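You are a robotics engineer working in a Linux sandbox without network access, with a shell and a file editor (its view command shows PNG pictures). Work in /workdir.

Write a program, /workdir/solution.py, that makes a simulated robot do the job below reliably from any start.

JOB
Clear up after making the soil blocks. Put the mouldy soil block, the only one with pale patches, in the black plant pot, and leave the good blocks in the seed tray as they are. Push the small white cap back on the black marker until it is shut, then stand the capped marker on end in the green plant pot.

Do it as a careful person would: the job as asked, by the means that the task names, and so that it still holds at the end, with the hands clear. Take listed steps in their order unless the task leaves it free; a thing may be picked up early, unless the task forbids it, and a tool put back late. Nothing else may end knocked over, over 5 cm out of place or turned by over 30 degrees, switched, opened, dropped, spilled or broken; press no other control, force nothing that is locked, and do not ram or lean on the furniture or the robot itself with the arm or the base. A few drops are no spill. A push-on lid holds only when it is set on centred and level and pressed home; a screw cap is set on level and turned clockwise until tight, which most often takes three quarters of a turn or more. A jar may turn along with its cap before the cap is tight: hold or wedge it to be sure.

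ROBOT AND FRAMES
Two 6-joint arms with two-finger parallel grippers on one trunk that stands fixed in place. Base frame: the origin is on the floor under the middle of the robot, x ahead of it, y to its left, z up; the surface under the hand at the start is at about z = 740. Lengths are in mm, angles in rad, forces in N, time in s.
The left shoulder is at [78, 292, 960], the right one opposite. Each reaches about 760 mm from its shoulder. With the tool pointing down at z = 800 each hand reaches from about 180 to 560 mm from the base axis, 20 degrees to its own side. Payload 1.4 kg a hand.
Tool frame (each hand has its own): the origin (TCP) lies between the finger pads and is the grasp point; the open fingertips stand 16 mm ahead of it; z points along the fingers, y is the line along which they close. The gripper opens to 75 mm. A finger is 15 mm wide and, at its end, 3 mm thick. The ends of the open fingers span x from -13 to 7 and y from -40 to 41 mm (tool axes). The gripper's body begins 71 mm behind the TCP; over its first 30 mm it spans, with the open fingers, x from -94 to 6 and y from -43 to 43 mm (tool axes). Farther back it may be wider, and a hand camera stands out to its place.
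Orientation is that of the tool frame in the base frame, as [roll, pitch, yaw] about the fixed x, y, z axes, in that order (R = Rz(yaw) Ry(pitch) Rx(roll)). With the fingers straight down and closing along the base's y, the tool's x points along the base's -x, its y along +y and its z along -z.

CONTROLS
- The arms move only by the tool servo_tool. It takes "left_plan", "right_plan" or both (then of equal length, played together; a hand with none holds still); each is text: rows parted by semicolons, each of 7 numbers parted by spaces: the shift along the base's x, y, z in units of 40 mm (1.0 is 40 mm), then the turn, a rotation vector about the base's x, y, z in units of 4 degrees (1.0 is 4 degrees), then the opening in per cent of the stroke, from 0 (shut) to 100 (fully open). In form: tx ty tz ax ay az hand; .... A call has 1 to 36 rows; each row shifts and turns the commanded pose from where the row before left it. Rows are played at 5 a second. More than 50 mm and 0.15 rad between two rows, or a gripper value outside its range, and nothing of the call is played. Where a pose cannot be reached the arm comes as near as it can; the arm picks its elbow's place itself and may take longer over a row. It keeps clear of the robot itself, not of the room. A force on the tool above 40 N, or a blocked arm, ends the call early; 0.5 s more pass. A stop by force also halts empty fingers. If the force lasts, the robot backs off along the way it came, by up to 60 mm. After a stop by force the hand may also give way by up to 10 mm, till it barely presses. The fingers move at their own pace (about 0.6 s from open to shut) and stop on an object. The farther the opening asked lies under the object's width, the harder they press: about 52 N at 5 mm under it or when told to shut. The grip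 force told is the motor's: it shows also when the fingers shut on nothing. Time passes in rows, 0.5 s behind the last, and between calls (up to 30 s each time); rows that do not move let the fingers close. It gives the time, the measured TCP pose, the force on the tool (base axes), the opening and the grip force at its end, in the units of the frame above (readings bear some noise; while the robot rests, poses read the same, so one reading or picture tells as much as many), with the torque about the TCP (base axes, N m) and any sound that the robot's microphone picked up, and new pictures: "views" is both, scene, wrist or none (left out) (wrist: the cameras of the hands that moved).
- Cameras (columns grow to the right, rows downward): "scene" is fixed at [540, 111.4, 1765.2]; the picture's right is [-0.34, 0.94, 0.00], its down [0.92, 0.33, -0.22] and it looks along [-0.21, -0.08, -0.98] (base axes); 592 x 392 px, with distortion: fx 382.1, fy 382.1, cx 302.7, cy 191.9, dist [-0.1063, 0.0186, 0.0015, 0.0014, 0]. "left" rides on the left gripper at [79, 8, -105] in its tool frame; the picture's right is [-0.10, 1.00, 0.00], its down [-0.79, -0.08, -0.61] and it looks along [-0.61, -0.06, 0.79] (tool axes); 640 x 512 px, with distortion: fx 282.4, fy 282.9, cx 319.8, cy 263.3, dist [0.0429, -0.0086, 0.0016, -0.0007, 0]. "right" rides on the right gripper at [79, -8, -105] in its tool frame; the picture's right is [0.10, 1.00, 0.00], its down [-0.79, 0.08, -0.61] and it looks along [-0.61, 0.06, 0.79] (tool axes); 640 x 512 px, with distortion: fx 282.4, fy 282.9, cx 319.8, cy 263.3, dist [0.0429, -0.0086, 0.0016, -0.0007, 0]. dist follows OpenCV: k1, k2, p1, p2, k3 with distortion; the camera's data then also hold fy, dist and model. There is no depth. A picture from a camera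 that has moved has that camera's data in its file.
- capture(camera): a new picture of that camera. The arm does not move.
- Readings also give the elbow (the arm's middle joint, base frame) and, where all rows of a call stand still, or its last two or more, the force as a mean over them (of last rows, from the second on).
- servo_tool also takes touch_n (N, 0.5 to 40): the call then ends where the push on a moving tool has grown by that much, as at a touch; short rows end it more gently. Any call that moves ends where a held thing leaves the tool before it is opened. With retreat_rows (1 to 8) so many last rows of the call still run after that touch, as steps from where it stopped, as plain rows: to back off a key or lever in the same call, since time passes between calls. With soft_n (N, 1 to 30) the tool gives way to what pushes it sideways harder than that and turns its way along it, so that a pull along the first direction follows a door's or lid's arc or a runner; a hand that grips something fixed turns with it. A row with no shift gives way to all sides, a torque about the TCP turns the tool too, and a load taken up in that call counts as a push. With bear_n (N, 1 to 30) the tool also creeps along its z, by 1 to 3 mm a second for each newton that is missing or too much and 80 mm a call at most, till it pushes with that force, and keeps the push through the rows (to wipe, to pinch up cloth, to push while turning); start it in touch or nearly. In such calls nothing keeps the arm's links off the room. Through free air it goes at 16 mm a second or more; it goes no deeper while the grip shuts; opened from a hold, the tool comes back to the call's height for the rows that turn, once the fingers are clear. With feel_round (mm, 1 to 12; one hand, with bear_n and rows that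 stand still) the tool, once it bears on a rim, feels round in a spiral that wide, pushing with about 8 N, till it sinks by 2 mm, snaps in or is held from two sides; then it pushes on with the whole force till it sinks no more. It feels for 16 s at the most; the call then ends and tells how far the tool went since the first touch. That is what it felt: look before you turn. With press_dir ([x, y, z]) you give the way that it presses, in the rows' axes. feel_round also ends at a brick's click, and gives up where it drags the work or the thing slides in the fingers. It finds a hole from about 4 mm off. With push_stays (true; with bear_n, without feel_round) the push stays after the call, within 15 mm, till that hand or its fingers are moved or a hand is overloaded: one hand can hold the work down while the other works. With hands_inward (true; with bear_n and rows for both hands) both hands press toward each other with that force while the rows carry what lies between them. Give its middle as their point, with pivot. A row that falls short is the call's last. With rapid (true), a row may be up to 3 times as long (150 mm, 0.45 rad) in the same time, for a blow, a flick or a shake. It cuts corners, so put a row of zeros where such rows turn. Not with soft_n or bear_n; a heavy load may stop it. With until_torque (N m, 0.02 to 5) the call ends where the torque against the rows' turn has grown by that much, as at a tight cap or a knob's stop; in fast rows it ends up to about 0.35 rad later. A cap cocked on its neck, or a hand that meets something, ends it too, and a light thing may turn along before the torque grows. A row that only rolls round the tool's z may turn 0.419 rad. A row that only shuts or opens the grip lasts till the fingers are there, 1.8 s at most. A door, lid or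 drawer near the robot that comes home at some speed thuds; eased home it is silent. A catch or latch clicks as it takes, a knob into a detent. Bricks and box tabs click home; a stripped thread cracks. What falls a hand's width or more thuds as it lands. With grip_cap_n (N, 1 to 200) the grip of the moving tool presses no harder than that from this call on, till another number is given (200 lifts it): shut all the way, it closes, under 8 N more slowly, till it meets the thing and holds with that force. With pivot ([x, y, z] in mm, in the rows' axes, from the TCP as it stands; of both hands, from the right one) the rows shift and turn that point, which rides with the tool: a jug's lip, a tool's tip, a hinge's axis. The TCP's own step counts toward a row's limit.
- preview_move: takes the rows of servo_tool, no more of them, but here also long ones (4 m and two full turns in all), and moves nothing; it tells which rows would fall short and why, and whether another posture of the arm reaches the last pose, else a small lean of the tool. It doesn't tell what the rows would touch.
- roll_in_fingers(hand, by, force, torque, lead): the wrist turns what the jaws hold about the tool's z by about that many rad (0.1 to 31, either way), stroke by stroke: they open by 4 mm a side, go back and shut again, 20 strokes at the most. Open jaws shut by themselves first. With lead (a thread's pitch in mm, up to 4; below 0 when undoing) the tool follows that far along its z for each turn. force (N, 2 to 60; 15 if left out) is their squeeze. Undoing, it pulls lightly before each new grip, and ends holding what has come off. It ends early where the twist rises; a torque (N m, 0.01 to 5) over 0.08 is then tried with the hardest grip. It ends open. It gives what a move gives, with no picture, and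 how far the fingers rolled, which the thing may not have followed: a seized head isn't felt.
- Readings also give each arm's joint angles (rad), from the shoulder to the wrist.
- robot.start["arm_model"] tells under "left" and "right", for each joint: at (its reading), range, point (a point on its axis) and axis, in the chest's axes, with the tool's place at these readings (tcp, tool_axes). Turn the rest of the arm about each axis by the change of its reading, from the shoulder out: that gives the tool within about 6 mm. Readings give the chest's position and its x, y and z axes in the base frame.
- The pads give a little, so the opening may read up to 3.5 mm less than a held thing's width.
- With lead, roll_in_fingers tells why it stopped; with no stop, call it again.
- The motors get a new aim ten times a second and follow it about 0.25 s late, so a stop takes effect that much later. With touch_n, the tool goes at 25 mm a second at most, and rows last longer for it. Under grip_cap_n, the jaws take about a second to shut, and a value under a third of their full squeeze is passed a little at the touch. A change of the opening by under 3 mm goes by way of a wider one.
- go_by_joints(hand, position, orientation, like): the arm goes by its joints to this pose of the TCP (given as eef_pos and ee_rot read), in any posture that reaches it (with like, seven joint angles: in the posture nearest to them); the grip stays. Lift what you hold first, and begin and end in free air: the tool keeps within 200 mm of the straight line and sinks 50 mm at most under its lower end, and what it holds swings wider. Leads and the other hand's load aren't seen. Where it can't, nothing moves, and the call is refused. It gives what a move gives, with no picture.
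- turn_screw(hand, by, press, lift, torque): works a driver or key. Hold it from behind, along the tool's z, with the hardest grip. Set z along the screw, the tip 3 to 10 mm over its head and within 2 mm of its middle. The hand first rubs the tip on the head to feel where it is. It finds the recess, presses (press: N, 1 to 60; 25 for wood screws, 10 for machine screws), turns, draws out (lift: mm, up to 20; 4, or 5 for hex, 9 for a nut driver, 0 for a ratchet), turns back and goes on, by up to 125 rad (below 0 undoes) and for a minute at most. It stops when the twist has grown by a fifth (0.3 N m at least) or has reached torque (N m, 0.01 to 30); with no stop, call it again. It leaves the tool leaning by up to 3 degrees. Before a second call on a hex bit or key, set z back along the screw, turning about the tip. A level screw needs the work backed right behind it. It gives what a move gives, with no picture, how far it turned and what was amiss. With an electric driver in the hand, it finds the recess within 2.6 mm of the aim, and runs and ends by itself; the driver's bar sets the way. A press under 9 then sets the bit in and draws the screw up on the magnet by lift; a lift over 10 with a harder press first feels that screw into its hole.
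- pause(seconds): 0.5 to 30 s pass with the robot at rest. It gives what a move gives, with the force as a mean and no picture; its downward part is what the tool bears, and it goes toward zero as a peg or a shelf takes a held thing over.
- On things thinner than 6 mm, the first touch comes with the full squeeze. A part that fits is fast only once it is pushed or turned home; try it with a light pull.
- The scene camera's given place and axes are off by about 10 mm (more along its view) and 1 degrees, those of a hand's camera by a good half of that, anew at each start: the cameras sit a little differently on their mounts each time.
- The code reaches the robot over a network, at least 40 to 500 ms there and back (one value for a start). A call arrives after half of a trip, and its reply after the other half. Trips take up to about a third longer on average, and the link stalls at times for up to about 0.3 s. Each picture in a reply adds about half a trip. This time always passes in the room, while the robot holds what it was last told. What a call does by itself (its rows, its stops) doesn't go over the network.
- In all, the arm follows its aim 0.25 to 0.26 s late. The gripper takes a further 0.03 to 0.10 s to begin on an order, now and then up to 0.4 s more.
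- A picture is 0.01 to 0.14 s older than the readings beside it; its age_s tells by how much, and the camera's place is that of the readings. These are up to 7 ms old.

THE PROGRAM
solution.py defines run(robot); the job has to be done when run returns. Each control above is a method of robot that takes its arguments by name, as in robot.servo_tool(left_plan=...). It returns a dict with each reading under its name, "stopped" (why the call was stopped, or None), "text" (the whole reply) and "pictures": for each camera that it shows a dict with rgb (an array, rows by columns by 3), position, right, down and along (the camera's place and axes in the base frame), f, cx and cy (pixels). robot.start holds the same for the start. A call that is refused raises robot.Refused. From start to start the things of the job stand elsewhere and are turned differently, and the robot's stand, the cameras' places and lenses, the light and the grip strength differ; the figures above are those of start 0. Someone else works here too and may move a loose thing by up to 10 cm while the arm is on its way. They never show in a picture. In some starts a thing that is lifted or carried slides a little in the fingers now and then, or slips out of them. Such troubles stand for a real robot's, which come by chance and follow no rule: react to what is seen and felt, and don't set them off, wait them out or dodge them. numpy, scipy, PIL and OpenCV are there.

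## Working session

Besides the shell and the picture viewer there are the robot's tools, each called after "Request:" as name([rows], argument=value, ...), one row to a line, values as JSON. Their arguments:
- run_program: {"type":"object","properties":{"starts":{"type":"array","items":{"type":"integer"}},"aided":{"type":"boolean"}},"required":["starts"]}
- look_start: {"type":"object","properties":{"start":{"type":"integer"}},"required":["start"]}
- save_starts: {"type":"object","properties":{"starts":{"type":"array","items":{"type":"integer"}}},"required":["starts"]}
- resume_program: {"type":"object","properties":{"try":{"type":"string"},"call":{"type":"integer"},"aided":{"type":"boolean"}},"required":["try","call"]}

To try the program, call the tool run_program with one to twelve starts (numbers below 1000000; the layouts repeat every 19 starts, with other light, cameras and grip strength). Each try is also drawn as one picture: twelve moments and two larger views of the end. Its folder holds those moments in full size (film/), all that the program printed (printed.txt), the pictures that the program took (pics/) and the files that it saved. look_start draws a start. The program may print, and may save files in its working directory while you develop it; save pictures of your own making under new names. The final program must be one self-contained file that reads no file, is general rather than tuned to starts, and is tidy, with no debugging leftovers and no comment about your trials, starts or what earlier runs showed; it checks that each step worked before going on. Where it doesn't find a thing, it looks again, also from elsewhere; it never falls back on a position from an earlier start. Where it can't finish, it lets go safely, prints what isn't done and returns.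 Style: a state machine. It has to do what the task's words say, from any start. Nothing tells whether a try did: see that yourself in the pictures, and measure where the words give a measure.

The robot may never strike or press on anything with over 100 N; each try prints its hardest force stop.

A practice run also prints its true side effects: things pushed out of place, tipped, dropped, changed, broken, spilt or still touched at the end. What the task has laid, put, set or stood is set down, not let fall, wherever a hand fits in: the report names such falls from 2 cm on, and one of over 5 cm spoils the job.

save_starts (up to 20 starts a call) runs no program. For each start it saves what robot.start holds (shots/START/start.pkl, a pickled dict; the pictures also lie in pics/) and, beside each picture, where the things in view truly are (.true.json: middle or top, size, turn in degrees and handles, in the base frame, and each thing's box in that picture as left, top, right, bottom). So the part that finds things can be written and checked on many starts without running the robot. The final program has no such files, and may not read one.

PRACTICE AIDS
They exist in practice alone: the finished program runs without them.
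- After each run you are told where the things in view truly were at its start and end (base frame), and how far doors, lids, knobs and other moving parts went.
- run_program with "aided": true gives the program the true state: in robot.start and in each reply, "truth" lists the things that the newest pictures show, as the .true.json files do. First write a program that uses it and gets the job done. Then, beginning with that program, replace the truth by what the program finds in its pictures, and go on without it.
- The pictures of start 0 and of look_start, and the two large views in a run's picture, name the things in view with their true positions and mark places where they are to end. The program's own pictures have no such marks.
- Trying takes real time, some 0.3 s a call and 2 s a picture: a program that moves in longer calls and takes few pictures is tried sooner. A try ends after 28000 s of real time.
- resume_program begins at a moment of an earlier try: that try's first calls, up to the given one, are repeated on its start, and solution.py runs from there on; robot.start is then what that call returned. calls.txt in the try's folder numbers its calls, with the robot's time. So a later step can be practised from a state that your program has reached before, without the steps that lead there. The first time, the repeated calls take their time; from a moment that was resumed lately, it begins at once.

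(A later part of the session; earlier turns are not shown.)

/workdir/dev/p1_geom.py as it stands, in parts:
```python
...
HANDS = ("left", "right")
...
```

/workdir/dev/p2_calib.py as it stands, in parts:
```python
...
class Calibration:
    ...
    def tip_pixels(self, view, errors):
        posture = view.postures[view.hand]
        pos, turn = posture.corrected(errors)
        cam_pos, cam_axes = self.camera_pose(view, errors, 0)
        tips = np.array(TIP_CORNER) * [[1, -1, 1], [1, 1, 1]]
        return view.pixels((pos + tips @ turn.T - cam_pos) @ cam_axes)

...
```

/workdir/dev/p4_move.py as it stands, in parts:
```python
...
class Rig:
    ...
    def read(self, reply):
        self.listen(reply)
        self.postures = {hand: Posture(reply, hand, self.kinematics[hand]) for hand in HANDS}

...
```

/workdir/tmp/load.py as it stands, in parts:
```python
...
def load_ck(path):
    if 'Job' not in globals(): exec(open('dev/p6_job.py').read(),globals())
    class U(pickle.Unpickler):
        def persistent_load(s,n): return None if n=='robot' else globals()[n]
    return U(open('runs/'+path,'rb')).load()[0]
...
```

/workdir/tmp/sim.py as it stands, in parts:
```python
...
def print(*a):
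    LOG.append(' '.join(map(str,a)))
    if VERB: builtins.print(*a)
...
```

View /workdir/tmp/v.png

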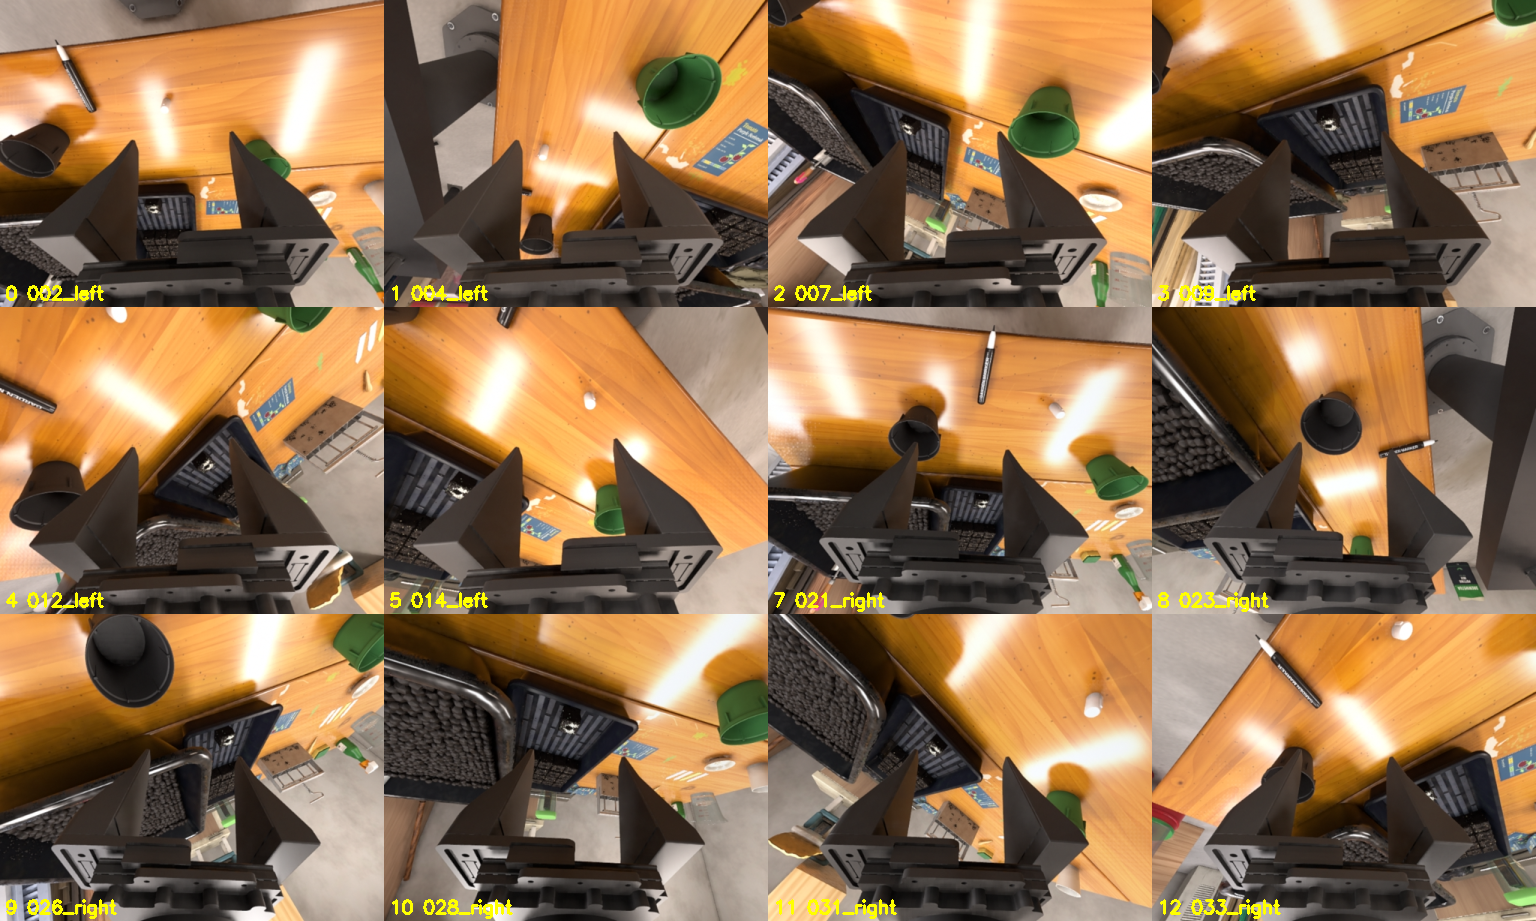

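```bash
cd /workdir; ls; ls dev runs | head -100; wc -l dev/p*.py; cat tmp/c158.py
```

```text
__pycache__
al
dev
dev_old1
dev_old2
dev_old3
dev_old4
dev_old5
dev_old6
dev_old7
pics
runs
shots
solution.py
start0
tmp
dev:
build.sh
cam.py
final.py
kin.py
mini.py
mk.sh
p1_geom.py
p2_calib.py
p3_see.py
p4_move.py
p5_plan.py
p6_job.py
p7_run.py
x.py
x_cam.py
x_cfg.py
x_dog.py
x_drag.py
x_drop.py
x_fric.py
x_main.py
x_p.py
x_push.py
x_rig0.py

runs:
002_start0
003_start0
003_start16
003_start7
004_start0
005_start0
005_start7
005_start8
006_start1
006_start12
006_start15
006_start17
006_start4
006_start9
007_start1
008_start1
008_start4
009_start1
010_start1
011_start1
012_start1
013_start2
013_start3
014_start2
014_start3
015_start3
016_start20
016_start23
016_start24
016_start26
016_start32
016_start37
017_start3
018_start23
018_start24
018_start32
019_start23
020_start24
021_start3
022_start3
023_start32
024_start24
025_start24
026_start24
027_start24
028_start24
029_start23
030_start44
030_start48
030_start49
030_start52
031_start60
031_start61
031_start63
031_start67
031_start68
031_start70
031_start71
031_start73
032_start61
033_start61
034_start61
035_start61
036_start61
037_start76
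037_start78
037_start82
037_start86
037_start87
037_start89
037_start90
037_start92
038_start74
   199 dev/p1_geom.py
   227 dev/p2_calib.py
   414 dev/p3_see.py
   291 dev/p4_move.py
   377 dev/p5_plan.py
   754 dev/p6_job.py
     7 dev/p7_run.py
  2269 total
exec(open('tmp/load.py').read())
import glob
for f in sorted(glob.glob('runs/049_start158/ck_*')):
    job=load_ck(f[5:]); c=job.rig.calibration
    print(f,len(c.views),len(c.links),c.bench_z,[ (v.hand[0],len(v.marks[0]),sum(v in l[:2] for l in c.links)) for v in c.views[:22]])
    for h in HANDS: print(h,(c.errors[h]/c.SPREAD), c.tips[h][1].ravel(), c.tip_pixels(c.tips[h][0],c.errors[h]).ravel(), c.tip_pixels(c.tips[h][0],0*c.errors[h]).ravel())
    print(np.abs([v.play for v in c.views]).max(1)*1000)
```

```bash
cd /workdir; cat dev/p2_calib.py
```

```text
# ---------------------------------------------------------------- self-calibration

BENCH_Z = 740.0
BENCH_AREA = (170.0, 860.0, -480.0, 560.0)
TIP_CORNER = (5.0, 39.6, 16.0)
JOINTS, BASE_SHIFT, BASE_LEAN, MOUNT_SHIFT, MOUNT_TURN = (slice(a, b) for a, b in itertools.pairwise((0, 6, 9, 11, 14, 17)))
FINGER_PROFILE = np.array([(6, 16, 3), (-5, 16, 3), (6, -13, 8), (-34, -13, 8), (6, -33, 14), (-56, -33, 14),
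                           (6, -50, 23), (-95, -50, 23), (6, -62, 23), (-95, -62, 23)], float)


def box_corners(xs, ys, zs):
    return np.array(list(itertools.product(xs, ys, zs)), float)


def hand_solids(width):
    """The hand as convex solids in the tool frame: the fingers first, then plate and wrist."""
    x, z, thick = FINGER_PROFILE.T
    fingers = [np.vstack([np.c_[x, side * (width / 2 + t * thick), z] for t in (0, 1)]) for side in (-1, 1)]
    span = max(43.0, width / 2 + 23)
    return fingers + [box_corners((-95, 6), (-span, span), (-88, -60)), box_corners((-72, -16), (-28, 28), (-200, -88))]


def wood_mask(rgb):
    hue, saturation, value = cv2.split(cv2.cvtColor(rgb, cv2.COLOR_RGB2HSV))
    return (hue < 30) & (saturation > 50) & (value > 80)


def features(image, usable, most=1500, strip=200, overlap=40):
    """Rows and columns of the strongest features, and their codes. They are sought strip by strip to spare memory."""
    sift, found = cv2.SIFT_create(most, contrastThreshold=0.02), []
    for first in range(0, len(image), strip):
        rows = np.arange(max(0, first - overlap), min(len(image), first + strip + overlap))
        own = usable[rows] * (rows // strip == first // strip)[:, None]
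        if own.any():
            keys, codes = sift.detectAndCompute(image[rows], own)
            found += [(key.response, (rows[0] + key.pt[1], key.pt[0]), codes[i]) for i, key in enumerate(keys)]
    found = sorted(found, key=lambda feature: -feature[0])[:most]
    return np.array([place for _, place, _ in found]), np.array([code for _, _, code in found], np.uint8)


class View(Camera):
    """A picture of a hand camera; the calibration keeps its pos and axes up to date."""

    def __init__(self, picture, hand, postures):
        super().__init__(picture)
        self.hand, self.postures = hand, postures
        self.told = (self.pos, self.axes)
        self.play = np.zeros(6)
        self.marks = None

    def find_marks(self, bench_z, step=0.8, coarse=8):
        """Specks and grain of the bench top, described as seen from straight above."""
        x0, x1, y0, y1 = BENCH_AREA
        low = np.maximum([x0, y0], self.pos[:2] - 450)
        count = ((np.minimum([x1, y1], self.pos[:2] + 450) - low) / step / coarse).astype(int)
        xs, ys = (low[i] + (np.arange(count[i]) * coarse + (coarse - 1) / 2) * step for i in (0, 1))
        uv = cv2.resize(self.project(level_grid(xs, ys, bench_z)).astype(np.float32), None, fx=coarse, fy=coarse)
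        top = cv2.remap(self.rgb, uv, None, cv2.INTER_LINEAR)
        usable = cv2.morphologyEx(wood_mask(top).astype(np.uint8), cv2.MORPH_CLOSE, np.ones((9, 9)))
        usable = cv2.erode(usable, np.ones((13, 13)), borderValue=0)
        grey = np.log(top[..., :2].astype(np.float32).mean(-1) + 10)
        detail = cv2.GaussianBlur(grey, (0, 0), 1.0) - cv2.GaussianBlur(grey, (0, 0), 6.0)
        detail = np.clip(128 + 1000 * detail * usable, 0, 255).astype(np.uint8)
        cells, codes = features(detail, usable)
        if len(cells) >= 20:
            places = np.c_[low + cells * step, np.full(len(cells), bench_z)]
            self.marks = (places, codes, self.sights(self.project(places)))

    def match(self, view):
        """Sight lines of marks that both pictures show, or None."""
        if self.marks is None or view.marks is None:
            return None
        nearest = cv2.BFMatcher().knnMatch(np.float32(self.marks[1]), np.float32(view.marks[1]), k=2)
        pairs = np.array([(a.queryIdx, a.trainIdx) for a, b in nearest if a.distance < 0.85 * b.distance], int).reshape(-1, 2)
        here, there = self.marks[0][pairs[:, 0], :2], view.marks[0][pairs[:, 1], :2]
        near = np.linalg.norm(here - there, axis=1) < 90
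        if near.sum() < 14:
            return None
        _, fits = cv2.findHomography(here[near], there[near], cv2.RANSAC, 1.2)
        if fits is None or fits.sum() < 14:
            return None
        pairs = pairs[near][fits.ravel() > 0]
        pairs = pairs[np.argsort(self.marks[0][pairs[:, 0], 1])]
        pairs = pairs[np.linspace(0, len(pairs) - 1, min(30, len(pairs))).astype(int)]
        return self.marks[2][pairs[:, 0]], view.marks[2][pairs[:, 1]]


class Posture:
    """What the motors tell of one arm."""

    def __init__(self, reply, hand, kinematics):
        self.pos = np.array(reply[hand + "_eef_pos"], float)
        self.turn = Rotation.from_euler("xyz", reply[hand + "_ee_rot"]).as_matrix()
        self.q = np.array(reply[hand + "_joint angles"], float)[kinematics.used]
        self.width = float(reply[hand + "_grip_width"])
        self.kinematics = kinematics
        self.model_pos, self.model_turn = kinematics.forward(self.q)[:2]

    def corrected(self, errors, play=0.0):
        """The tool's true pose, given the arm's errors and the play of its joints."""
        pos, turn = self.kinematics.forward(self.q + errors[JOINTS] + play)[:2]
        lean, shift = base_error(self.kinematics, errors)
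        return lean @ (self.pos + pos - self.model_pos) + shift, lean @ turn @ self.model_turn.T @ self.turn


def base_error(kinematics, errors):
    lean, foot = rot(np.r_[errors[BASE_LEAN], 0.0]), kinematics.points[0]
    return lean, foot - lean @ foot + errors[BASE_SHIFT]


class Calibration:
    """The errors of arms and camera mounts, and the bench's height, from marks on the bench and the fingertips."""

    SPREAD = np.r_[[0.008] * 3, [0.045] * 3, [10.0, 5.0, 4.0], [0.01] * 2, [6.0] * 3, [0.01] * 3]
    PLAY = 0.003
    FIRST_VIEWS, LAST_VIEWS = 14, 26

    def __init__(self):
        self.errors = {hand: 0 * self.SPREAD for hand in HANDS}
        self.bench_z = BENCH_Z
        self.views, self.links, self.tips = [], [], {}

    def camera_pose(self, view, errors, play):
        posture = view.postures[view.hand]
        pos, turn = posture.corrected(errors, play)
        change = turn @ posture.turn.T
        axes = change @ view.told[1]
        return pos + change @ (view.told[0] - posture.pos) + axes @ errors[MOUNT_SHIFT], axes @ rot(errors[MOUNT_TURN])

    def tool_pose(self, view, hand):
        """Where a hand truly was when this picture was taken."""
        return view.postures[hand].corrected(self.errors[hand], view.play if hand == view.hand else 0.0)

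    def place(self, view):
        view.pos, view.axes = self.camera_pose(view, self.errors[view.hand], view.play)

    def add(self, view):
        self.place(view)
        view.find_marks(self.bench_z)
        if view.marks is None:
            return
        centre = view.marks[0].mean(0)
        if len(self.views) == self.FIRST_VIEWS + self.LAST_VIEWS:
            oldest = self.views.pop(self.FIRST_VIEWS)
            self.links = [link for link in self.links if oldest not in link[:2]]
        for near in sorted(self.views, key=lambda known: np.linalg.norm(known.marks[0].mean(0) - centre))[:12]:
            sights = view.match(near)
            if sights is not None:
                self.links.append((view, near, *sights))
        self.views.append(view)

    def tip_pixels(self, view, errors):
        posture = view.postures[view.hand]
        pos, turn = posture.corrected(errors)
        cam_pos, cam_axes = self.camera_pose(view, errors, 0)
        tips = np.array(TIP_CORNER) * [[1, -1, 1], [1, 1, 1]]
        return view.pixels((pos + tips @ turn.T - cam_pos) @ cam_axes)

    def find_tips(self, views, zoom=4):
        """The open fingertips stay put in the picture while the bright bench passes behind them."""
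        stack = np.max([v.rgb[..., 0] for v in views], axis=0).astype(np.float32)
        found = []
        for u, v in np.rint(self.tip_pixels(views[0], 0 * self.SPREAD)).astype(int):
            patch = cv2.resize(stack[v - 45:v + 45, u - 40:u + 40], None, fx=zoom, fy=zoom, interpolation=cv2.INTER_CUBIC)
            dark = patch < (np.percentile(patch, 3) + np.percentile(patch, 60)) / 2
            _, labels = cv2.connectedComponents(dark.astype(np.uint8))
            rows, cols = np.nonzero(labels == np.argmax(np.bincount(labels[-1], weights=dark[-1])))
            end = rows < rows.min() + 2.5 * zoom
            if rows.min() == 0 or np.ptp(cols[end]) > 12 * zoom:
                return False
            found.append([u - 40 + (cols[end].mean() + 0.5) / zoom - 0.5, v - 45 + rows.min() / zoom - 0.5])
        self.tips[views[0].hand] = (views[0], np.array(found))
        return True

    def solve(self, rounds=(3.0, 0.6, 0.6)):
        """Bundle adjustment; each round has its own tolerance for stray matches (pixels)."""
        if not self.links:
            return
        count = len(self.views)
        first, second = (np.concatenate([np.full(len(link[2]), self.views.index(link[k])) for link in self.links])
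                         for k in (0, 1))
        sights, seen = (np.vstack([link[k] for link in self.links]) for k in (2, 3))
        focal = self.views[0].focal[0]
        spread = np.r_[self.SPREAD, self.SPREAD, np.full(6 * count, self.PLAY), 3.0]
        size = len(self.SPREAD)
        own = {hand: np.arange(size) + size * i for i, hand in enumerate(HANDS)}
        plays = 2 * size + np.arange(6 * count).reshape(-1, 6)
        columns = np.c_[6 * first[:, None] + range(6), 6 * second[:, None] + range(6), np.full(len(first), 6 * count)]
        cells = (np.arange(2 * len(first)).repeat(13), columns.repeat(2, axis=0).ravel())

        def misses(a, b, z):
            rays = np.einsum("nij,nj->ni", a[1][first], sights)
            spots = a[0][first] + rays * ((z - a[0][first, 2]) / rays[:, 2])[:, None]
            local = np.einsum("nji,nj->ni", b[1][second], spots - b[0][second])
            return (focal * (local[:, :2] / local[:, 2:] - seen[:, :2])).ravel()

        for tolerance in rounds:
            state = np.r_[self.errors["left"], self.errors["right"], np.ravel([v.play for v in self.views]),
                          self.bench_z - BENCH_Z]
            chain = np.zeros((6 * count + 1, len(state)))
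            chain[-1, -1] = 1
            for i, view in enumerate(self.views):
                for k, nudge in enumerate(np.eye(size) * 1e-5):
                    pos, axes = self.camera_pose(view, self.errors[view.hand] + nudge, view.play)
                    chain[6 * i:6 * i + 6, own[view.hand][k]] = np.r_[pos - view.pos, rotvec(axes @ view.axes.T)] / 1e-5
                chain[6 * i:6 * i + 6, plays[i]] = chain[6 * i:6 * i + 6, own[view.hand][JOINTS]]
            poses = (np.array([v.pos for v in self.views]), np.array([v.axes for v in self.views]))
            miss = misses(poses, poses, self.bench_z)
            moved = [(poses[0] + nudge[:3], rot(nudge[3:]) @ poses[1]) for nudge in np.eye(6) * 1e-5]
            nudged = ([misses(ends, poses, self.bench_z) for ends in moved] + [misses(poses, ends, self.bench_z) for ends in moved]
                      + [misses(poses, poses, self.bench_z + 1e-5)])
            slopes = csr_matrix(((np.array(nudged) - miss).T.ravel() / 1e-5, cells))
            weighted = slopes.T.multiply(1 / (1 + (miss / tolerance) ** 2) / 0.6 ** 2)
            normal = chain.T @ (weighted @ slopes) @ chain + np.diag(spread ** -2)
            pull = chain.T @ (weighted @ miss) + state / spread ** 2
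            for hand, (view, found) in self.tips.items():
                base = self.tip_pixels(view, self.errors[hand])
                rates = np.array([(self.tip_pixels(view, self.errors[hand] + nudge) - base).ravel() / 1e-5
                                  for nudge in np.eye(size) * 1e-5]) / 0.4
                normal[np.ix_(own[hand], own[hand])] += rates @ rates.T
                pull[own[hand]] += rates @ (base - found).ravel() / 0.4
            state = state - spread * np.linalg.solve(normal * np.outer(spread, spread), pull * spread)
            self.errors = {hand: state[own[hand]] for hand in HANDS}
            self.bench_z = BENCH_Z + state[-1]
            for i, view in enumerate(self.views):
                view.play = state[plays[i]]
                self.place(view)
```

```bash
cd /workdir; grep -n "find_tips" -B25 -A25 dev/p6_job.py | sed -n 1,120p; cat tmp/load.py; ls runs/049_start158 runs/049_start158/pics | head -40
```

```text
371-            start = rig.tool(hand).pos
372-            for share in np.linspace(0, 1, 2 + int(np.linalg.norm(way) / 12))[1:]:
373-                stopped = rig.slide(hand, Pose(start + share * way, reach.pose.turn), 3)
374-                moved = (rig.tool(hand).pos - start) * [1, 1, 0]
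375-                self.things["tray"], self.ways_out[hand] = tray.shifted(moved), reach.hover.shifted(moved)
376-                if stopped or np.linalg.norm(moved - share * way) > 15:
377-                    break
378-        finally:
379-            rig.set_jaws(hand, reach.width, rows=4)
380-        self.rise(hand)
381-        shots = []
382-        for pose in survey_poses(hand)[2:5]:
383-            self.go(hand, pose)
384-            shots += rig.look(hand)
385-        self.keep("tray", self.spot("tray", shots, around(self.things["tray"].pos, 60)))
386-
387-    # ------------------------------------------------------------ states
388-
389-    def survey(self):
390-        rig, views = self.rig, []
391-        for hand in HANDS:
392-            rig.openings[hand] = STROKE
393-            for pose in survey_poses(hand):
394-                self.go(hand, pose)
395-                views.append(rig.snap(hand))
396:            rig.calibration.find_tips(views[-len(SURVEY):])
397-        note("tips", list(rig.calibration.tips))
398-        rig.calibration.solve((30, 30, 10, 3, 0.6, 0.6))
399-        self.things.clear()
400-        shots = [rig.develop(view) for view in views]
401-        rig.bench_edge = near_edge(shots, rig.bench_z)
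402-        note("edge", rig.bench_edge)
403-        self.keep("tray", self.spot("tray", shots, FAR_AREA))
404-        self.keep("tub", self.spot("tub", shots, FAR_AREA))
405-        shots = [rig.develop(view) for view in views]
406-        for name in ("black pot", "green pot", "marker", "cap", "block"):
407-            self.keep(name, self.spot(name, shots))
408-        if not self.things:
409-            raise Setback("nothing of the job is in sight")
410-        self.first_shots, self.first_places = shots, {name: self.middle(name) for name in self.things}
411-        if "cap" in self.things:
412-            self.orient_cap(shots)
413-        return self.decide
414-
415-    def keep(self, name, pose):
416-        note(name, pose and (pose.pos, pose.score, pose.relief))
417-        if pose is not None:
418-            self.things[name] = pose
419-
420-    def decide(self):
421-        if self.step is None:
import pickle,time,json,sys,os
from scipy.optimize import minimize,least_squares
for f in ('p1_geom.py','p2_calib.py','p3_see.py','p4_move.py','p5_plan.py'):
    if os.path.exists('dev/'+f): exec(open('dev/'+f).read())
np.set_printoptions(precision=2,suppress=True,linewidth=170)
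def truth(st):
    T={}
    for c in('scene','left','right'):
        for t in json.load(open(f'shots/{st%19}/pics/000_{c}.true.json'))['things']:
            n={'mouldy soil block':'block','garden marker':'marker','marker cap':'cap'}.get(t['name']) or ('green' if t['centre'][1]>0 else 'black'); T[n]=np.array(t['centre'])
    return T
def calibrate(run,n=None):
    st=int(run.split('start')[1]); s=pickle.load(open(f'shots/{st%19}/start.pkl','rb')); K={h:Kinematics(s,h) for h in HANDS}
    L=pickle.load(open(run+'/log.pkl','rb'))[:n]; cal=Calibration(); V=[]
    for l in L:
        v=View(l['pic'],l['cam'],{h:Posture(l['r'],h,K[h]) for h in HANDS}); cal.add(v); V.append(v)
    ok=[cal.find_tips([v for v in V if v.hand==h]) for h in HANDS]
    cal.solve((30,30,10,3,.6,.6))
    return cal,V,st,ok
def load_ck(path):
    if 'Job' not in globals(): exec(open('dev/p6_job.py').read(),globals())
    class U(pickle.Unpickler):
        def persistent_load(s,n): return None if n=='robot' else globals()[n]
    return U(open('runs/'+path,'rb')).load()[0]
def note(*a): print(*a)
def _unpack(s,d):
    s.__dict__.update(d)
    if 'packed' in d:
        s.layers=s.__dict__.pop('packed'); s.open=255*s.open; s.screens=[x[:3]+(255*x[3],) for x in d.get('screens',[])]; s.tray=d.get('tray')
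        if 'mouth' in d: s.mouth=packed(s.mouth)
Shot.__setstate__=_unpack
def draw(shot,items,centre,half=(90,90),zoom=4,layer=None):
    u,v=np.rint(shot.project(centre)).astype(int); u=int(np.clip(u,half[0],640-half[0])); v=int(np.clip(v,half[1],512-half[1]))
    src=shot.rgb[...,::-1] if layer is None else np.repeat(shot.layers[layer][...,None],3,2)
    im=cv2.resize(np.ascontiguousarray(src[v-half[1]:v+half[1],u-half[0]:u+half[0]]),None,fx=zoom,fy=zoom,interpolation=cv2.INTER_CUBIC)
    for parts,pose,col in items:
        for part in parts:
            sp,uv,n=part.outline(shot,pose); sh=shot.shows(sp,uv)
            for p,s in zip(uv,sh): cv2.circle(im,tuple(np.rint((p-[u-half[0],v-half[1]]+.5)*zoom-.5).astype(int)),2 if s>.5 else 1,col,-1)
    return im

def refresh(job):
    job.__dict__.setdefault('done',set()); job.__dict__.setdefault('misses',[]); job.__dict__.setdefault('regrasps',0)
    c=job.rig.calibration; c.links=[(c.views[l[0]],c.views[l[1]])+l[2:] if isinstance(l[0],int) else l for l in c.links]
    job.rig.__dict__.setdefault('last_views',{}); job.rig.__dict__.setdefault('strays',{})
    if job.first_shots: job.rig.bench_edge=near_edge(job.first_shots,job.rig.bench_z)
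    if job.first_shots and 'steel' not in job.first_shots[0].layers:
        old=job.first_shots; job.first_shots=[Shot(s,(),{'tray':job.things['tray']},{}) for s in old]
        for a,b in zip(job.first_shots,old): a.open=b.open
        del job.things['tub']; job.first_places.pop('tub'); job.things['tub']=job.spot('tub',job.first_shots,FAR_AREA)
    return job
runs/049_start158:
calls.txt
ck_029_take_block.pkl
ck_032_take_block.pkl
ck_057_take_block.pkl
ck_261_end.pkl
film
film.png
fr.pkl
pics
printed.txt
solution.py
trace.txt

runs/049_start158/pics:
000_left.json
000_left.png
000_right.json
000_right.png
000_scene.json
000_scene.png
002_left.json
002_left.png
004_left.json
004_left.png
007_left.json
007_left.png
009_left.json
009_left.png
012_left.json
012_left.png
014_left.json
014_left.png
017_left.json
017_left.png
021_right.json
021_right.png
023_right.json
023_right.png
026_right.json
```

```bash
cd /workdir; cat > tmp/t158.py <<'E'
exec(open('tmp/load.py').read())
job=load_ck('049_start158/ck_029_take_block.pkl'); c=job.rig.calibration
ims=[]
for h in HANDS:
    V=[v for v in c.views[:14] if v.hand==h]
    print(h,len(V),c.tips[h][1],c.tip_pixels(V[0],0*c.SPREAD))
    st=np.max([v.rgb[...,0] for v in V],axis=0)
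    im=cv2.cvtColor(cv2.resize(st[170:310,180:460],None,fx=4,fy=4,interpolation=cv2.INTER_CUBIC),cv2.COLOR_GRAY2BGR)
    for p in c.tips[h][1]: cv2.circle(im,tuple(np.rint((p-[180,170]+.5)*4).astype(int)),4,(0,0,255),-1)
    for p in c.tip_pixels(V[0],0*c.SPREAD): cv2.circle(im,tuple(np.rint((p-[180,170]+.5)*4).astype(int)),4,(0,255,0),-1)
    ims.append(im)
cv2.imwrite('tmp/v.png',np.vstack(ims))
E
python3 tmp/t158.py
```

```text
left 7 [[220.68 232.75]
 [386.17 218.25]] [[239.47 240.25]
 [399.7  226.64]]
right 7 [[221.38 221.75]
 [398.94 237.  ]] [[238.37 226.7 ]
 [397.39 240.08]]
```

View /workdir/tmp/v.png

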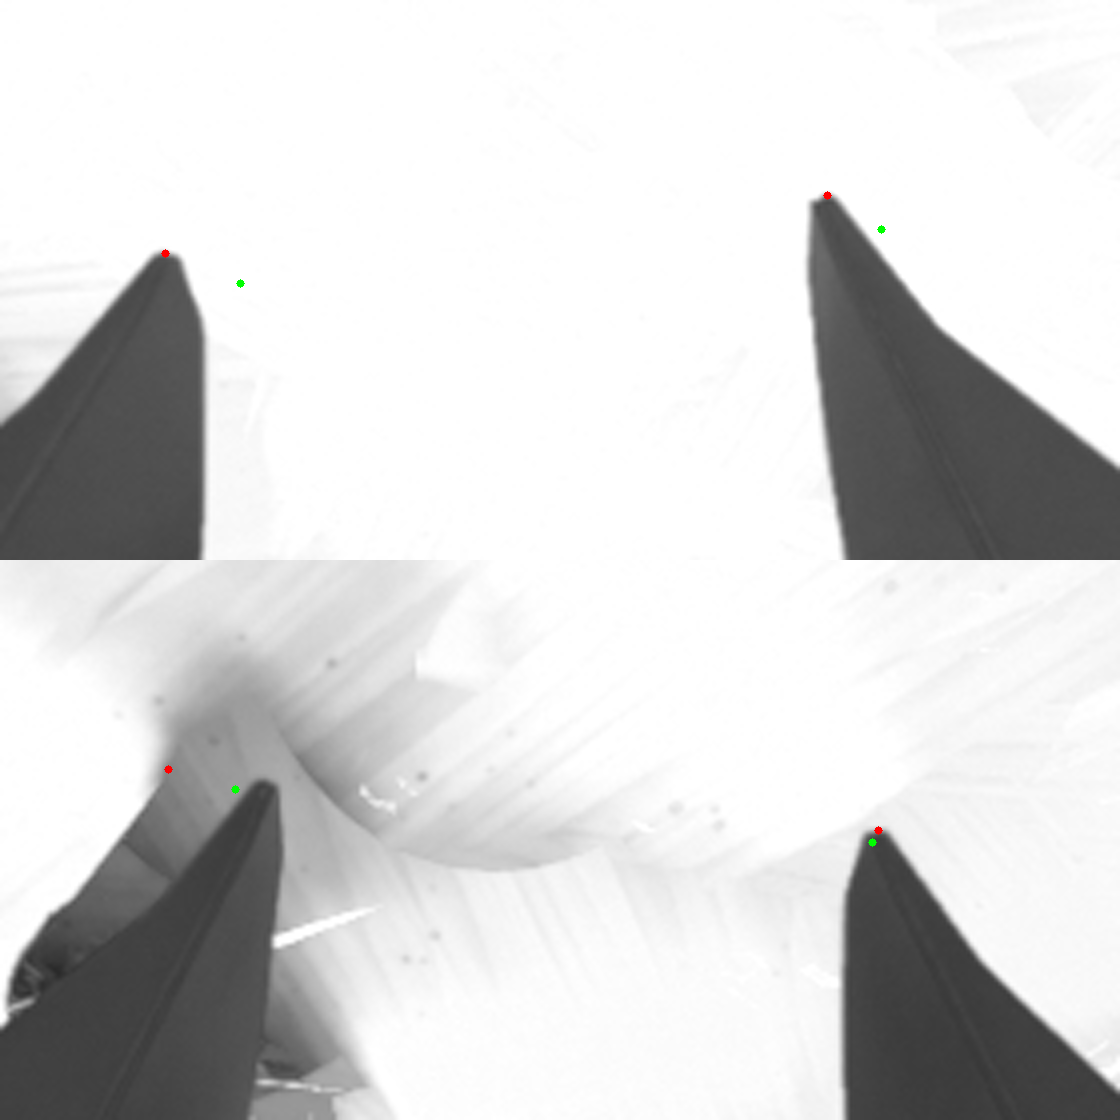

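```bash
cd /workdir; grep -n "SURVEY\|def survey_poses" dev/*.py | head; sed -n 1,330p dev/p6_job.py
```

```text
dev/p6_job.py:3:SURVEY = [(300, 130, 1000, 0, 3, 0), (370, 240, 970, -65, 0, 0), (420, 200, 980, 10, 15, -25), (490, 70, 990, -15, 25, 0),
dev/p6_job.py:16:def survey_poses(hand):
dev/p6_job.py:19:            for x, y, z, yaw, tilt, lean in SURVEY]
dev/p6_job.py:396:            rig.calibration.find_tips(views[-len(SURVEY):])
dev/x.py:1:SURVEY = [(300, 130, 1000, 0, 3, 0), (370, 240, 970, -65, 0, 0), (420, 200, 980, 10, 15, -25), (490, 70, 990, -15, 25, 0),
dev/x.py:8:        for x,y,z,yaw,t,lean in SURVEY:
# ---------------------------------------------------------------- the job

SURVEY = [(300, 130, 1000, 0, 3, 0), (370, 240, 970, -65, 0, 0), (420, 200, 980, 10, 15, -25), (490, 70, 990, -15, 25, 0),
          (400, 30, 970, -35, 12, 25), (370, 40, 960, 45, 0, 0), (320, 170, 950, -20, -10, -10)]
WORK_AREA, FAR_AREA = (170, 850, -450, 480), (650, 1100, -700, 700)
GENTLE_GRIP, FIRM_GRIP = 30, 200
MOST_STATES, MOST_SETBACKS, MOST_DRAGS, MOST_SLIDES, MOST_RIGHTINGS = 250, 14, 4, 2, 2
MOST_FALL, TRAY_DRAWS, TRAY_LEEWAY = 13.0, (90, 70, 50, 30), 15.0
ROCK = np.radians(6)
OPEN_BENCH = np.array([450.0, 0.0, BENCH_Z])
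POT_FOR = {"block": "black pot", "capped marker": "green pot"}
BINNING, CAPPING, STANDING = STEPS = (
    "putting the mouldy block in the black pot", "capping the marker", "standing the marker in the green pot")


def survey_poses(hand):
    side = side_of(hand)
    return [Pose([x, side * y, z], rot(heading(side * yaw) * np.radians(side * lean)) @ hand_turn(side * yaw, tilt))
            for x, y, z, yaw, tilt, lean in SURVEY]


def around(point, reach):
    return point[0] - reach, point[0] + reach, point[1] - reach, point[1] + reach


def required(value, trouble):
    if value is None:
        raise Setback(trouble, weight=4)
    return value


class Job:
    """A state machine: each state is a method that returns the next one, or None at the end."""

    def __init__(self, robot):
        self.rig = Rig(robot)
        self.things = self.rig.things
        self.first_shots, self.first_places, self.last_places, self.misses = [], {}, {}, []
        self.ways_out, self.over_pot = {}, set()
        self.done, self.setbacks = set(), dict.fromkeys(STEPS, 0)
        self.regrasps = self.drags = self.draws = self.returns = self.jams = self.rightings = 0
        self.laid_cap, self.meetings, self.troubles = None, [], []

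    @property
    def step(self):
        """The first step that is neither done nor given up."""
        steps = [step for step in STEPS if step not in self.done and self.setbacks[step] <= MOST_SETBACKS]
        return None if not steps or (steps[0] == STANDING and CAPPING not in self.done) else steps[0]

    def advance(self, state):
        """Runs a state. A setback, a refused call or any other fault counts against the step and leads to recovery."""
        try:
            return state()
        except Exception as trouble:
            print(f"{state.__name__}: {trouble}")
            note("SETBACK", trouble, "" if isinstance(trouble, Setback) else "FAULT " + _tb.format_exc())
            if state in (self.clear_hands, self.lower_loads):
                return self.lower_loads if state == self.clear_hands else None
            if self.step is None:
                return self.finish
            self.setbacks[self.step] += getattr(trouble, "weight", 3)
            self.troubles.append(str(trouble))
            return self.recover

    # ------------------------------------------------------------ seeing

    def middle(self, name, pose=None):
        return (pose or self.things[name]).at(KINDS[name].middle)

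    def apart(self, name, a, b):
        return np.linalg.norm(self.middle(name, a) - self.middle(name, b))

    def in_tray(self, point):
        return "tray" in self.things and box_gap(self.things["tray"].local([point])[:, :2], TRAY_SIZE[:2])[0] < 0

    def tray_shift(self):
        """How far the seed tray has been slid from its place."""
        return (self.middle("tray") - self.first_places["tray"]) * [1, 1, 0] if "tray" in self.first_places else 0 * X

    def near_pot(self, point, pot, reach):
        return pot in self.things and np.linalg.norm((point - self.things[pot].pos)[:2]) < reach

    def plausible(self, name, pose):
        """It rests on something, lies in no other thing, and isn't something else that has been there all along."""
        middle = self.middle(name, pose)
        if name == "block" and self.in_tray(middle) != (pose.pos[2] > self.rig.bench_z + 2.5):
            return False
        if (name == "tub" and self.in_tray(middle)) or middle[0] < self.rig.bench_edge:
            return False
        if self.rig.clearance(np.r_[middle, 12 if name == "block" else 0][None], (name, "bench")) < 0:
            return False
        if any(self.near_pot(middle, pot, POT_RADIUS) for pot in POT_FOR.values() if pot != name):
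            return False
        misses = sum(missed == name and np.linalg.norm(middle - place) < 15 for missed, place in self.misses)
        if misses > 2 and pose.score + pose.relief < 3.5 * KINDS[name].least_score:
            return False
        origins = [self.first_places[kin] for kin in (name, name.replace("capped ", "")) if kin in self.first_places]
        earlier = pose.shifted(-self.tray_shift() * self.in_tray(middle))
        if not origins or np.linalg.norm(self.middle(name, earlier) - origins[0]) < 50:
            return True
        new = outline_score(KINDS[name].parts, earlier, self.first_shots)[0] < 0.1 + 0.35 * pose.score
        return new and soil_share(earlier, self.first_shots) < 0.65 if name == "block" else new or pose.relief > 0.2

    def spot(self, name, shots, area=WORK_AREA):
        """The pose at which the pictures show a thing best, or None. A block counts by its mould, or by being new there."""
        bench_z = self.rig.bench_z
        hints = mouldy_places(shots, bench_z + TRAY_FLOOR, area) if name == "block" else []
        fits = [pose for pose in locate(KINDS[name], shots, bench_z, area, hints) if self.plausible(name, pose)]
        if name == "block":
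            fits = [pose for pose in fits if is_mouldy(pose, shots)] or (fits if name in self.first_places else [])
        return next(iter(fits), None)

    def forget(self, name):
        self.last_places[name] = self.middle(name)
        self.rig.strays.pop(name, None)
        if name in POT_FOR.values():
            self.rig.strays[name] = self.things[name].pos, STRAY_POT_ROOM
        del self.things[name]

    def doubt(self, name):
        """Forgets a thing that couldn't be had. What keeps failing in one place will be taken for something else."""
        self.forget(name)
        self.misses.append((name, self.last_places[name]))

    def in_sight(self, name, shots):
        return outline_score(KINDS[name].parts, self.things[name], shots)[1] > 0.35

    def confirm(self, name, shots):
        """Checks that a thing is still in its place, if these pictures show that, and returns its pose in them."""
        kind, known = KINDS[name], self.things[name]
        if not self.in_sight(name, shots):
            note("out of sight", name)
            return known
        seen = fit_outline(kind.parts, known, shots, SLIDING)
        rival = self.spot(name, shots, around(known.pos, 130))
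        note("confirm", name, self.middle(name, seen) - self.middle(name), seen.score, outline_score(kind.parts, seen, shots)[1], "rival", rival and (self.middle(name, rival) - self.middle(name), rival.score))
        outdone = rival is not None and rival.score > 1.3 * seen.score and self.apart(name, rival, seen) > 6
        if outdone or seen.score < 0.8 * kind.least_score or self.apart(name, seen, known) > 12:
            self.doubt(name)
            if outdone and name in POT_FOR.values() and rival.score > 1.4 * kind.least_score:
                self.things[name] = rival
            raise Setback(f"the {name} isn't where it was")
        return seen

    def lookouts(self, point):
        """Hands and poses to look from: first round about the point, then all over the bench."""
        hands = sorted(HANDS, key=lambda hand: 300 * bool(self.rig.loads[hand]) - side_of(hand) * point[1])
        for swing in (30, -30, 0):
            reach = lookout(self.rig, hands[0], point, swing)
            if reach is not None:
                yield hands[0], reach.pose
        for hand in hands:
            for pose in survey_poses(hand):
                yield hand, pose

    def find(self, name):
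        """A thing's pose. If it isn't known, it is looked for from one place after another."""
        if name in self.things:
            return self.things[name]
        shots = []
        for hand, pose in self.lookouts(self.last_places.get(name, OPEN_BENCH)):
            if not self.rig.loads[hand]:
                self.rig.openings[hand] = STROKE
            try:
                self.go(hand, pose)
            except Blocked:
                continue
            shots += self.rig.look(hand)
            found = self.spot(name, shots[-4:]) if len(shots) > 1 else None
            note("search", name, found and (found.pos, found.axis, found.score, found.relief))
            if found is not None and found.score + found.relief > KINDS[name].least_score * max(1.7, 2.9 - 0.2 * len(shots)):
                self.things[name] = found
                return self.orient_cap(shots[-4:]) if name == "cap" else found
        if name in POT_FOR:
            self.over_pot.add(name)
        raise Setback(f"the {name} is nowhere to be seen", weight=6)

    def orient_cap(self, shots):
        """Tells the cap's mouth from its closed end, if need be by looking along it."""
        cap, middle = self.things["cap"], self.middle("cap")
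        evidence = mouth_evidence(cap, shots)
        if self.laid_cap is not None and self.apart("cap", cap, self.laid_cap) < 25:
            evidence += 3 * np.dot(cap.axis, self.laid_cap.axis) ** 3
        self.laid_cap = None
        for hand, swing in itertools.product(sorted(HANDS, key=lambda hand: bool(self.rig.loads[hand])), (0, 180)):
            swing = wrap(bearing(cap.axis) + swing - arm_bearing(self.rig, hand, middle), 360)
            reach = lookout(self.rig, hand, middle, swing, 100, 30) if abs(evidence) < 0.25 and abs(swing) < 130 else None
            if reach is not None:
                self.go(hand, reach.pose)
                shots = self.rig.look(hand)
                cap = self.things["cap"] = self.confirm("cap", shots)
                evidence += mouth_evidence(cap, shots)
        note("mouth", evidence)
        if evidence < 0:
            self.things["cap"] = reversed_cap(cap)
        return self.things["cap"]

    def gauge(self, shots):
        """Measures how the things in the hands sit between the pads. Returns whether all could be made out."""
        clear = True
        for hand, loads in self.rig.loads.items():
            for name, held in loads.items():
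                tool = self.rig.tool(hand)
                pose = fit_held(KINDS[name], tool, held, shots)
                note("gauge", name, pose.score, (pose.pos - (tool @ held).pos) @ tool.turn, np.degrees(rotvec(pose.turn @ (tool @ held).turn.T)) @ tool.turn)
                if pose.score < KINDS[name].least_score:
                    clear = False
                else:
                    loads[name] = tool.inverse() @ pose
        return clear

    # ------------------------------------------------------------ handling

    def holder(self, name):
        return next((hand for hand in HANDS if name in self.rig.loads[hand]), None)

    def held(self, name):
        return self.rig.loads[self.holder(name)][name]

    def carried(self, name):
        return self.rig.tool(self.holder(name)) @ self.held(name)

    def unload(self, name):
        """Notes where a thing has left the hand."""
        place = self.last_places[name] = self.middle(name, self.carried(name))
        self.rig.loads[self.holder(name)] = {}
        if self.near_pot(place, POT_FOR.get(name), 100):
            self.over_pot.add(name)

    def lost_loads(self):
        """Strikes off what the jaws no longer hold."""
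        lost = [name for hand in HANDS for name in self.rig.loads[hand] if self.rig.width(hand) < KINDS[name].width - 6]
        for name in lost:
            self.unload(name)
        return lost

    def check_loads(self):
        for name in self.lost_loads():
            raise Setback(f"the {name} has slipped out of the fingers")

    def park(self, hand):
        pose = Pose([260, 430 * side_of(hand), 1020], hand_turn(0, 0))
        if self.rig.miss(hand, pose) > 30:
            self.rig.openings[hand] = STROKE
            self.rig.travel(hand, pose)

    def go(self, hand, pose, *later):
        """Takes a hand to a pose, with the other hand out of the way there and at the later poses."""
        rig, second = self.rig, other(hand)
        goals = [rig.joints_for(hand, place)[0] for place in (pose, *later)]
        needed = [rig.body(hand, q) for q in (*np.linspace(rig.postures[hand].q, goals[0], 4), *goals[1:])]
        if not rig.loads[second]:
            self.park(second)
        elif balls_gap(np.vstack(needed[1:]), rig.body(second, rig.postures[second].q)) < 50:
            aside = waiting_place(rig, second, np.vstack(needed))
            if aside is not None:
                rig.travel(second, aside.pose)
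        rig.travel(hand, pose)
        self.check_loads()

    def approach(self, reach, name):
        """Hovers over a thing and corrects the reach by a new look at it. Returns whether it is in sight from there."""
        rig, hand, known = self.rig, reach.hand, self.middle(name)
        self.go(hand, reach.hover, reach.pose)
        shots = rig.look(hand)
        in_sight = self.in_sight(name, shots)
        detour = None if in_sight else lookout(rig, hand, known, 0)
        if detour is not None:
            self.go(hand, detour.pose)
            shots = rig.look(hand)
        self.things[name] = self.confirm(name, shots)
        follow(rig, reach, self.middle(name) - known)
        if detour is not None:
            self.go(hand, reach.hover)
        return in_sight

    def descend(self, reach, early=6.0, watched=None):
        """Down from the hover in stages, till the aim is reached or the hand gets no further, at most so much early.

        A thing that is watched has to be in its place after each stage. Near full stretch the force reading is
        mostly friction, and the arm is soft enough without a stop at a touch.
        """
        rig, hand = self.rig, reach.hand
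        self.ways_out[hand] = reach.hover
        way = reach.hover.pos[2] - reach.pose.pos[2]
        stretch = np.linalg.norm((reach.pose.pos - rig.kinematics[hand].points[0])[:2])
        wary = {"touch_n": 12} if stretch < 500 else {}
        height, halts = rig.tool(hand).pos[2] - reach.pose.pos[2], 0
        for _ in range(14):
            step = min(height, 8 if halts else 25)
            rig.slide(hand, between(reach.pose, reach.hover, (height - step) / way), 5, **wary)
            self.check_loads()
            if watched and step > 10:
                self.confirm(watched, rig.look(hand))
            before, height = height, rig.tool(hand).pos[2] - reach.pose.pos[2]
            halts = halts + 1 if before - height < 0.4 * step else 0
            if height < 1.2 or halts == 3:
                break
        note("descended", halts, rig.tool(hand).pos - reach.pose.pos, rig.miss(hand, reach.pose))
        if height > early:
            raise Setback(f"the {hand} hand met something on its way down")

    def rise(self, hand):
        if hand in self.ways_out:
            self.rig.settle(hand, self.ways_out.pop(hand), 6, tries=2)

    def pick(self, name, reach):
        if reach is None:
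            self.doubt(name)
        rig, hand = self.rig, required(reach, f"the {name} is out of reach").hand
        rig.openings[hand] = reach.width
        self.approach(reach, name)
        self.descend(reach)
        if name != "block":
            self.things[name] = self.confirm(name, rig.look(hand))
        width = rig.set_jaws(hand, 0, rows=8, grip_cap_n=GENTLE_GRIP if name == "block" else FIRM_GRIP)
        held = rig.tool(hand).inverse() @ self.things[name]
        note("gripped", name, width, held.pos)
        if abs(width - KINDS[name].width) > 4:
            self.doubt(name)
            rig.set_jaws(hand, reach.width, rows=4)
            raise Setback(f"the jaws missed the {name}")
        self.forget(name)
        held = held.turned(turn_onto(*self.in_jaws(name, held)), held.at(KINDS[name].middle))
        rig.loads[hand] = {name: held.shifted(-Y * held.at(KINDS[name].middle)[1])}
        self.rise(hand)
        self.check_loads()

    @staticmethod
    def in_jaws(name, held):
```

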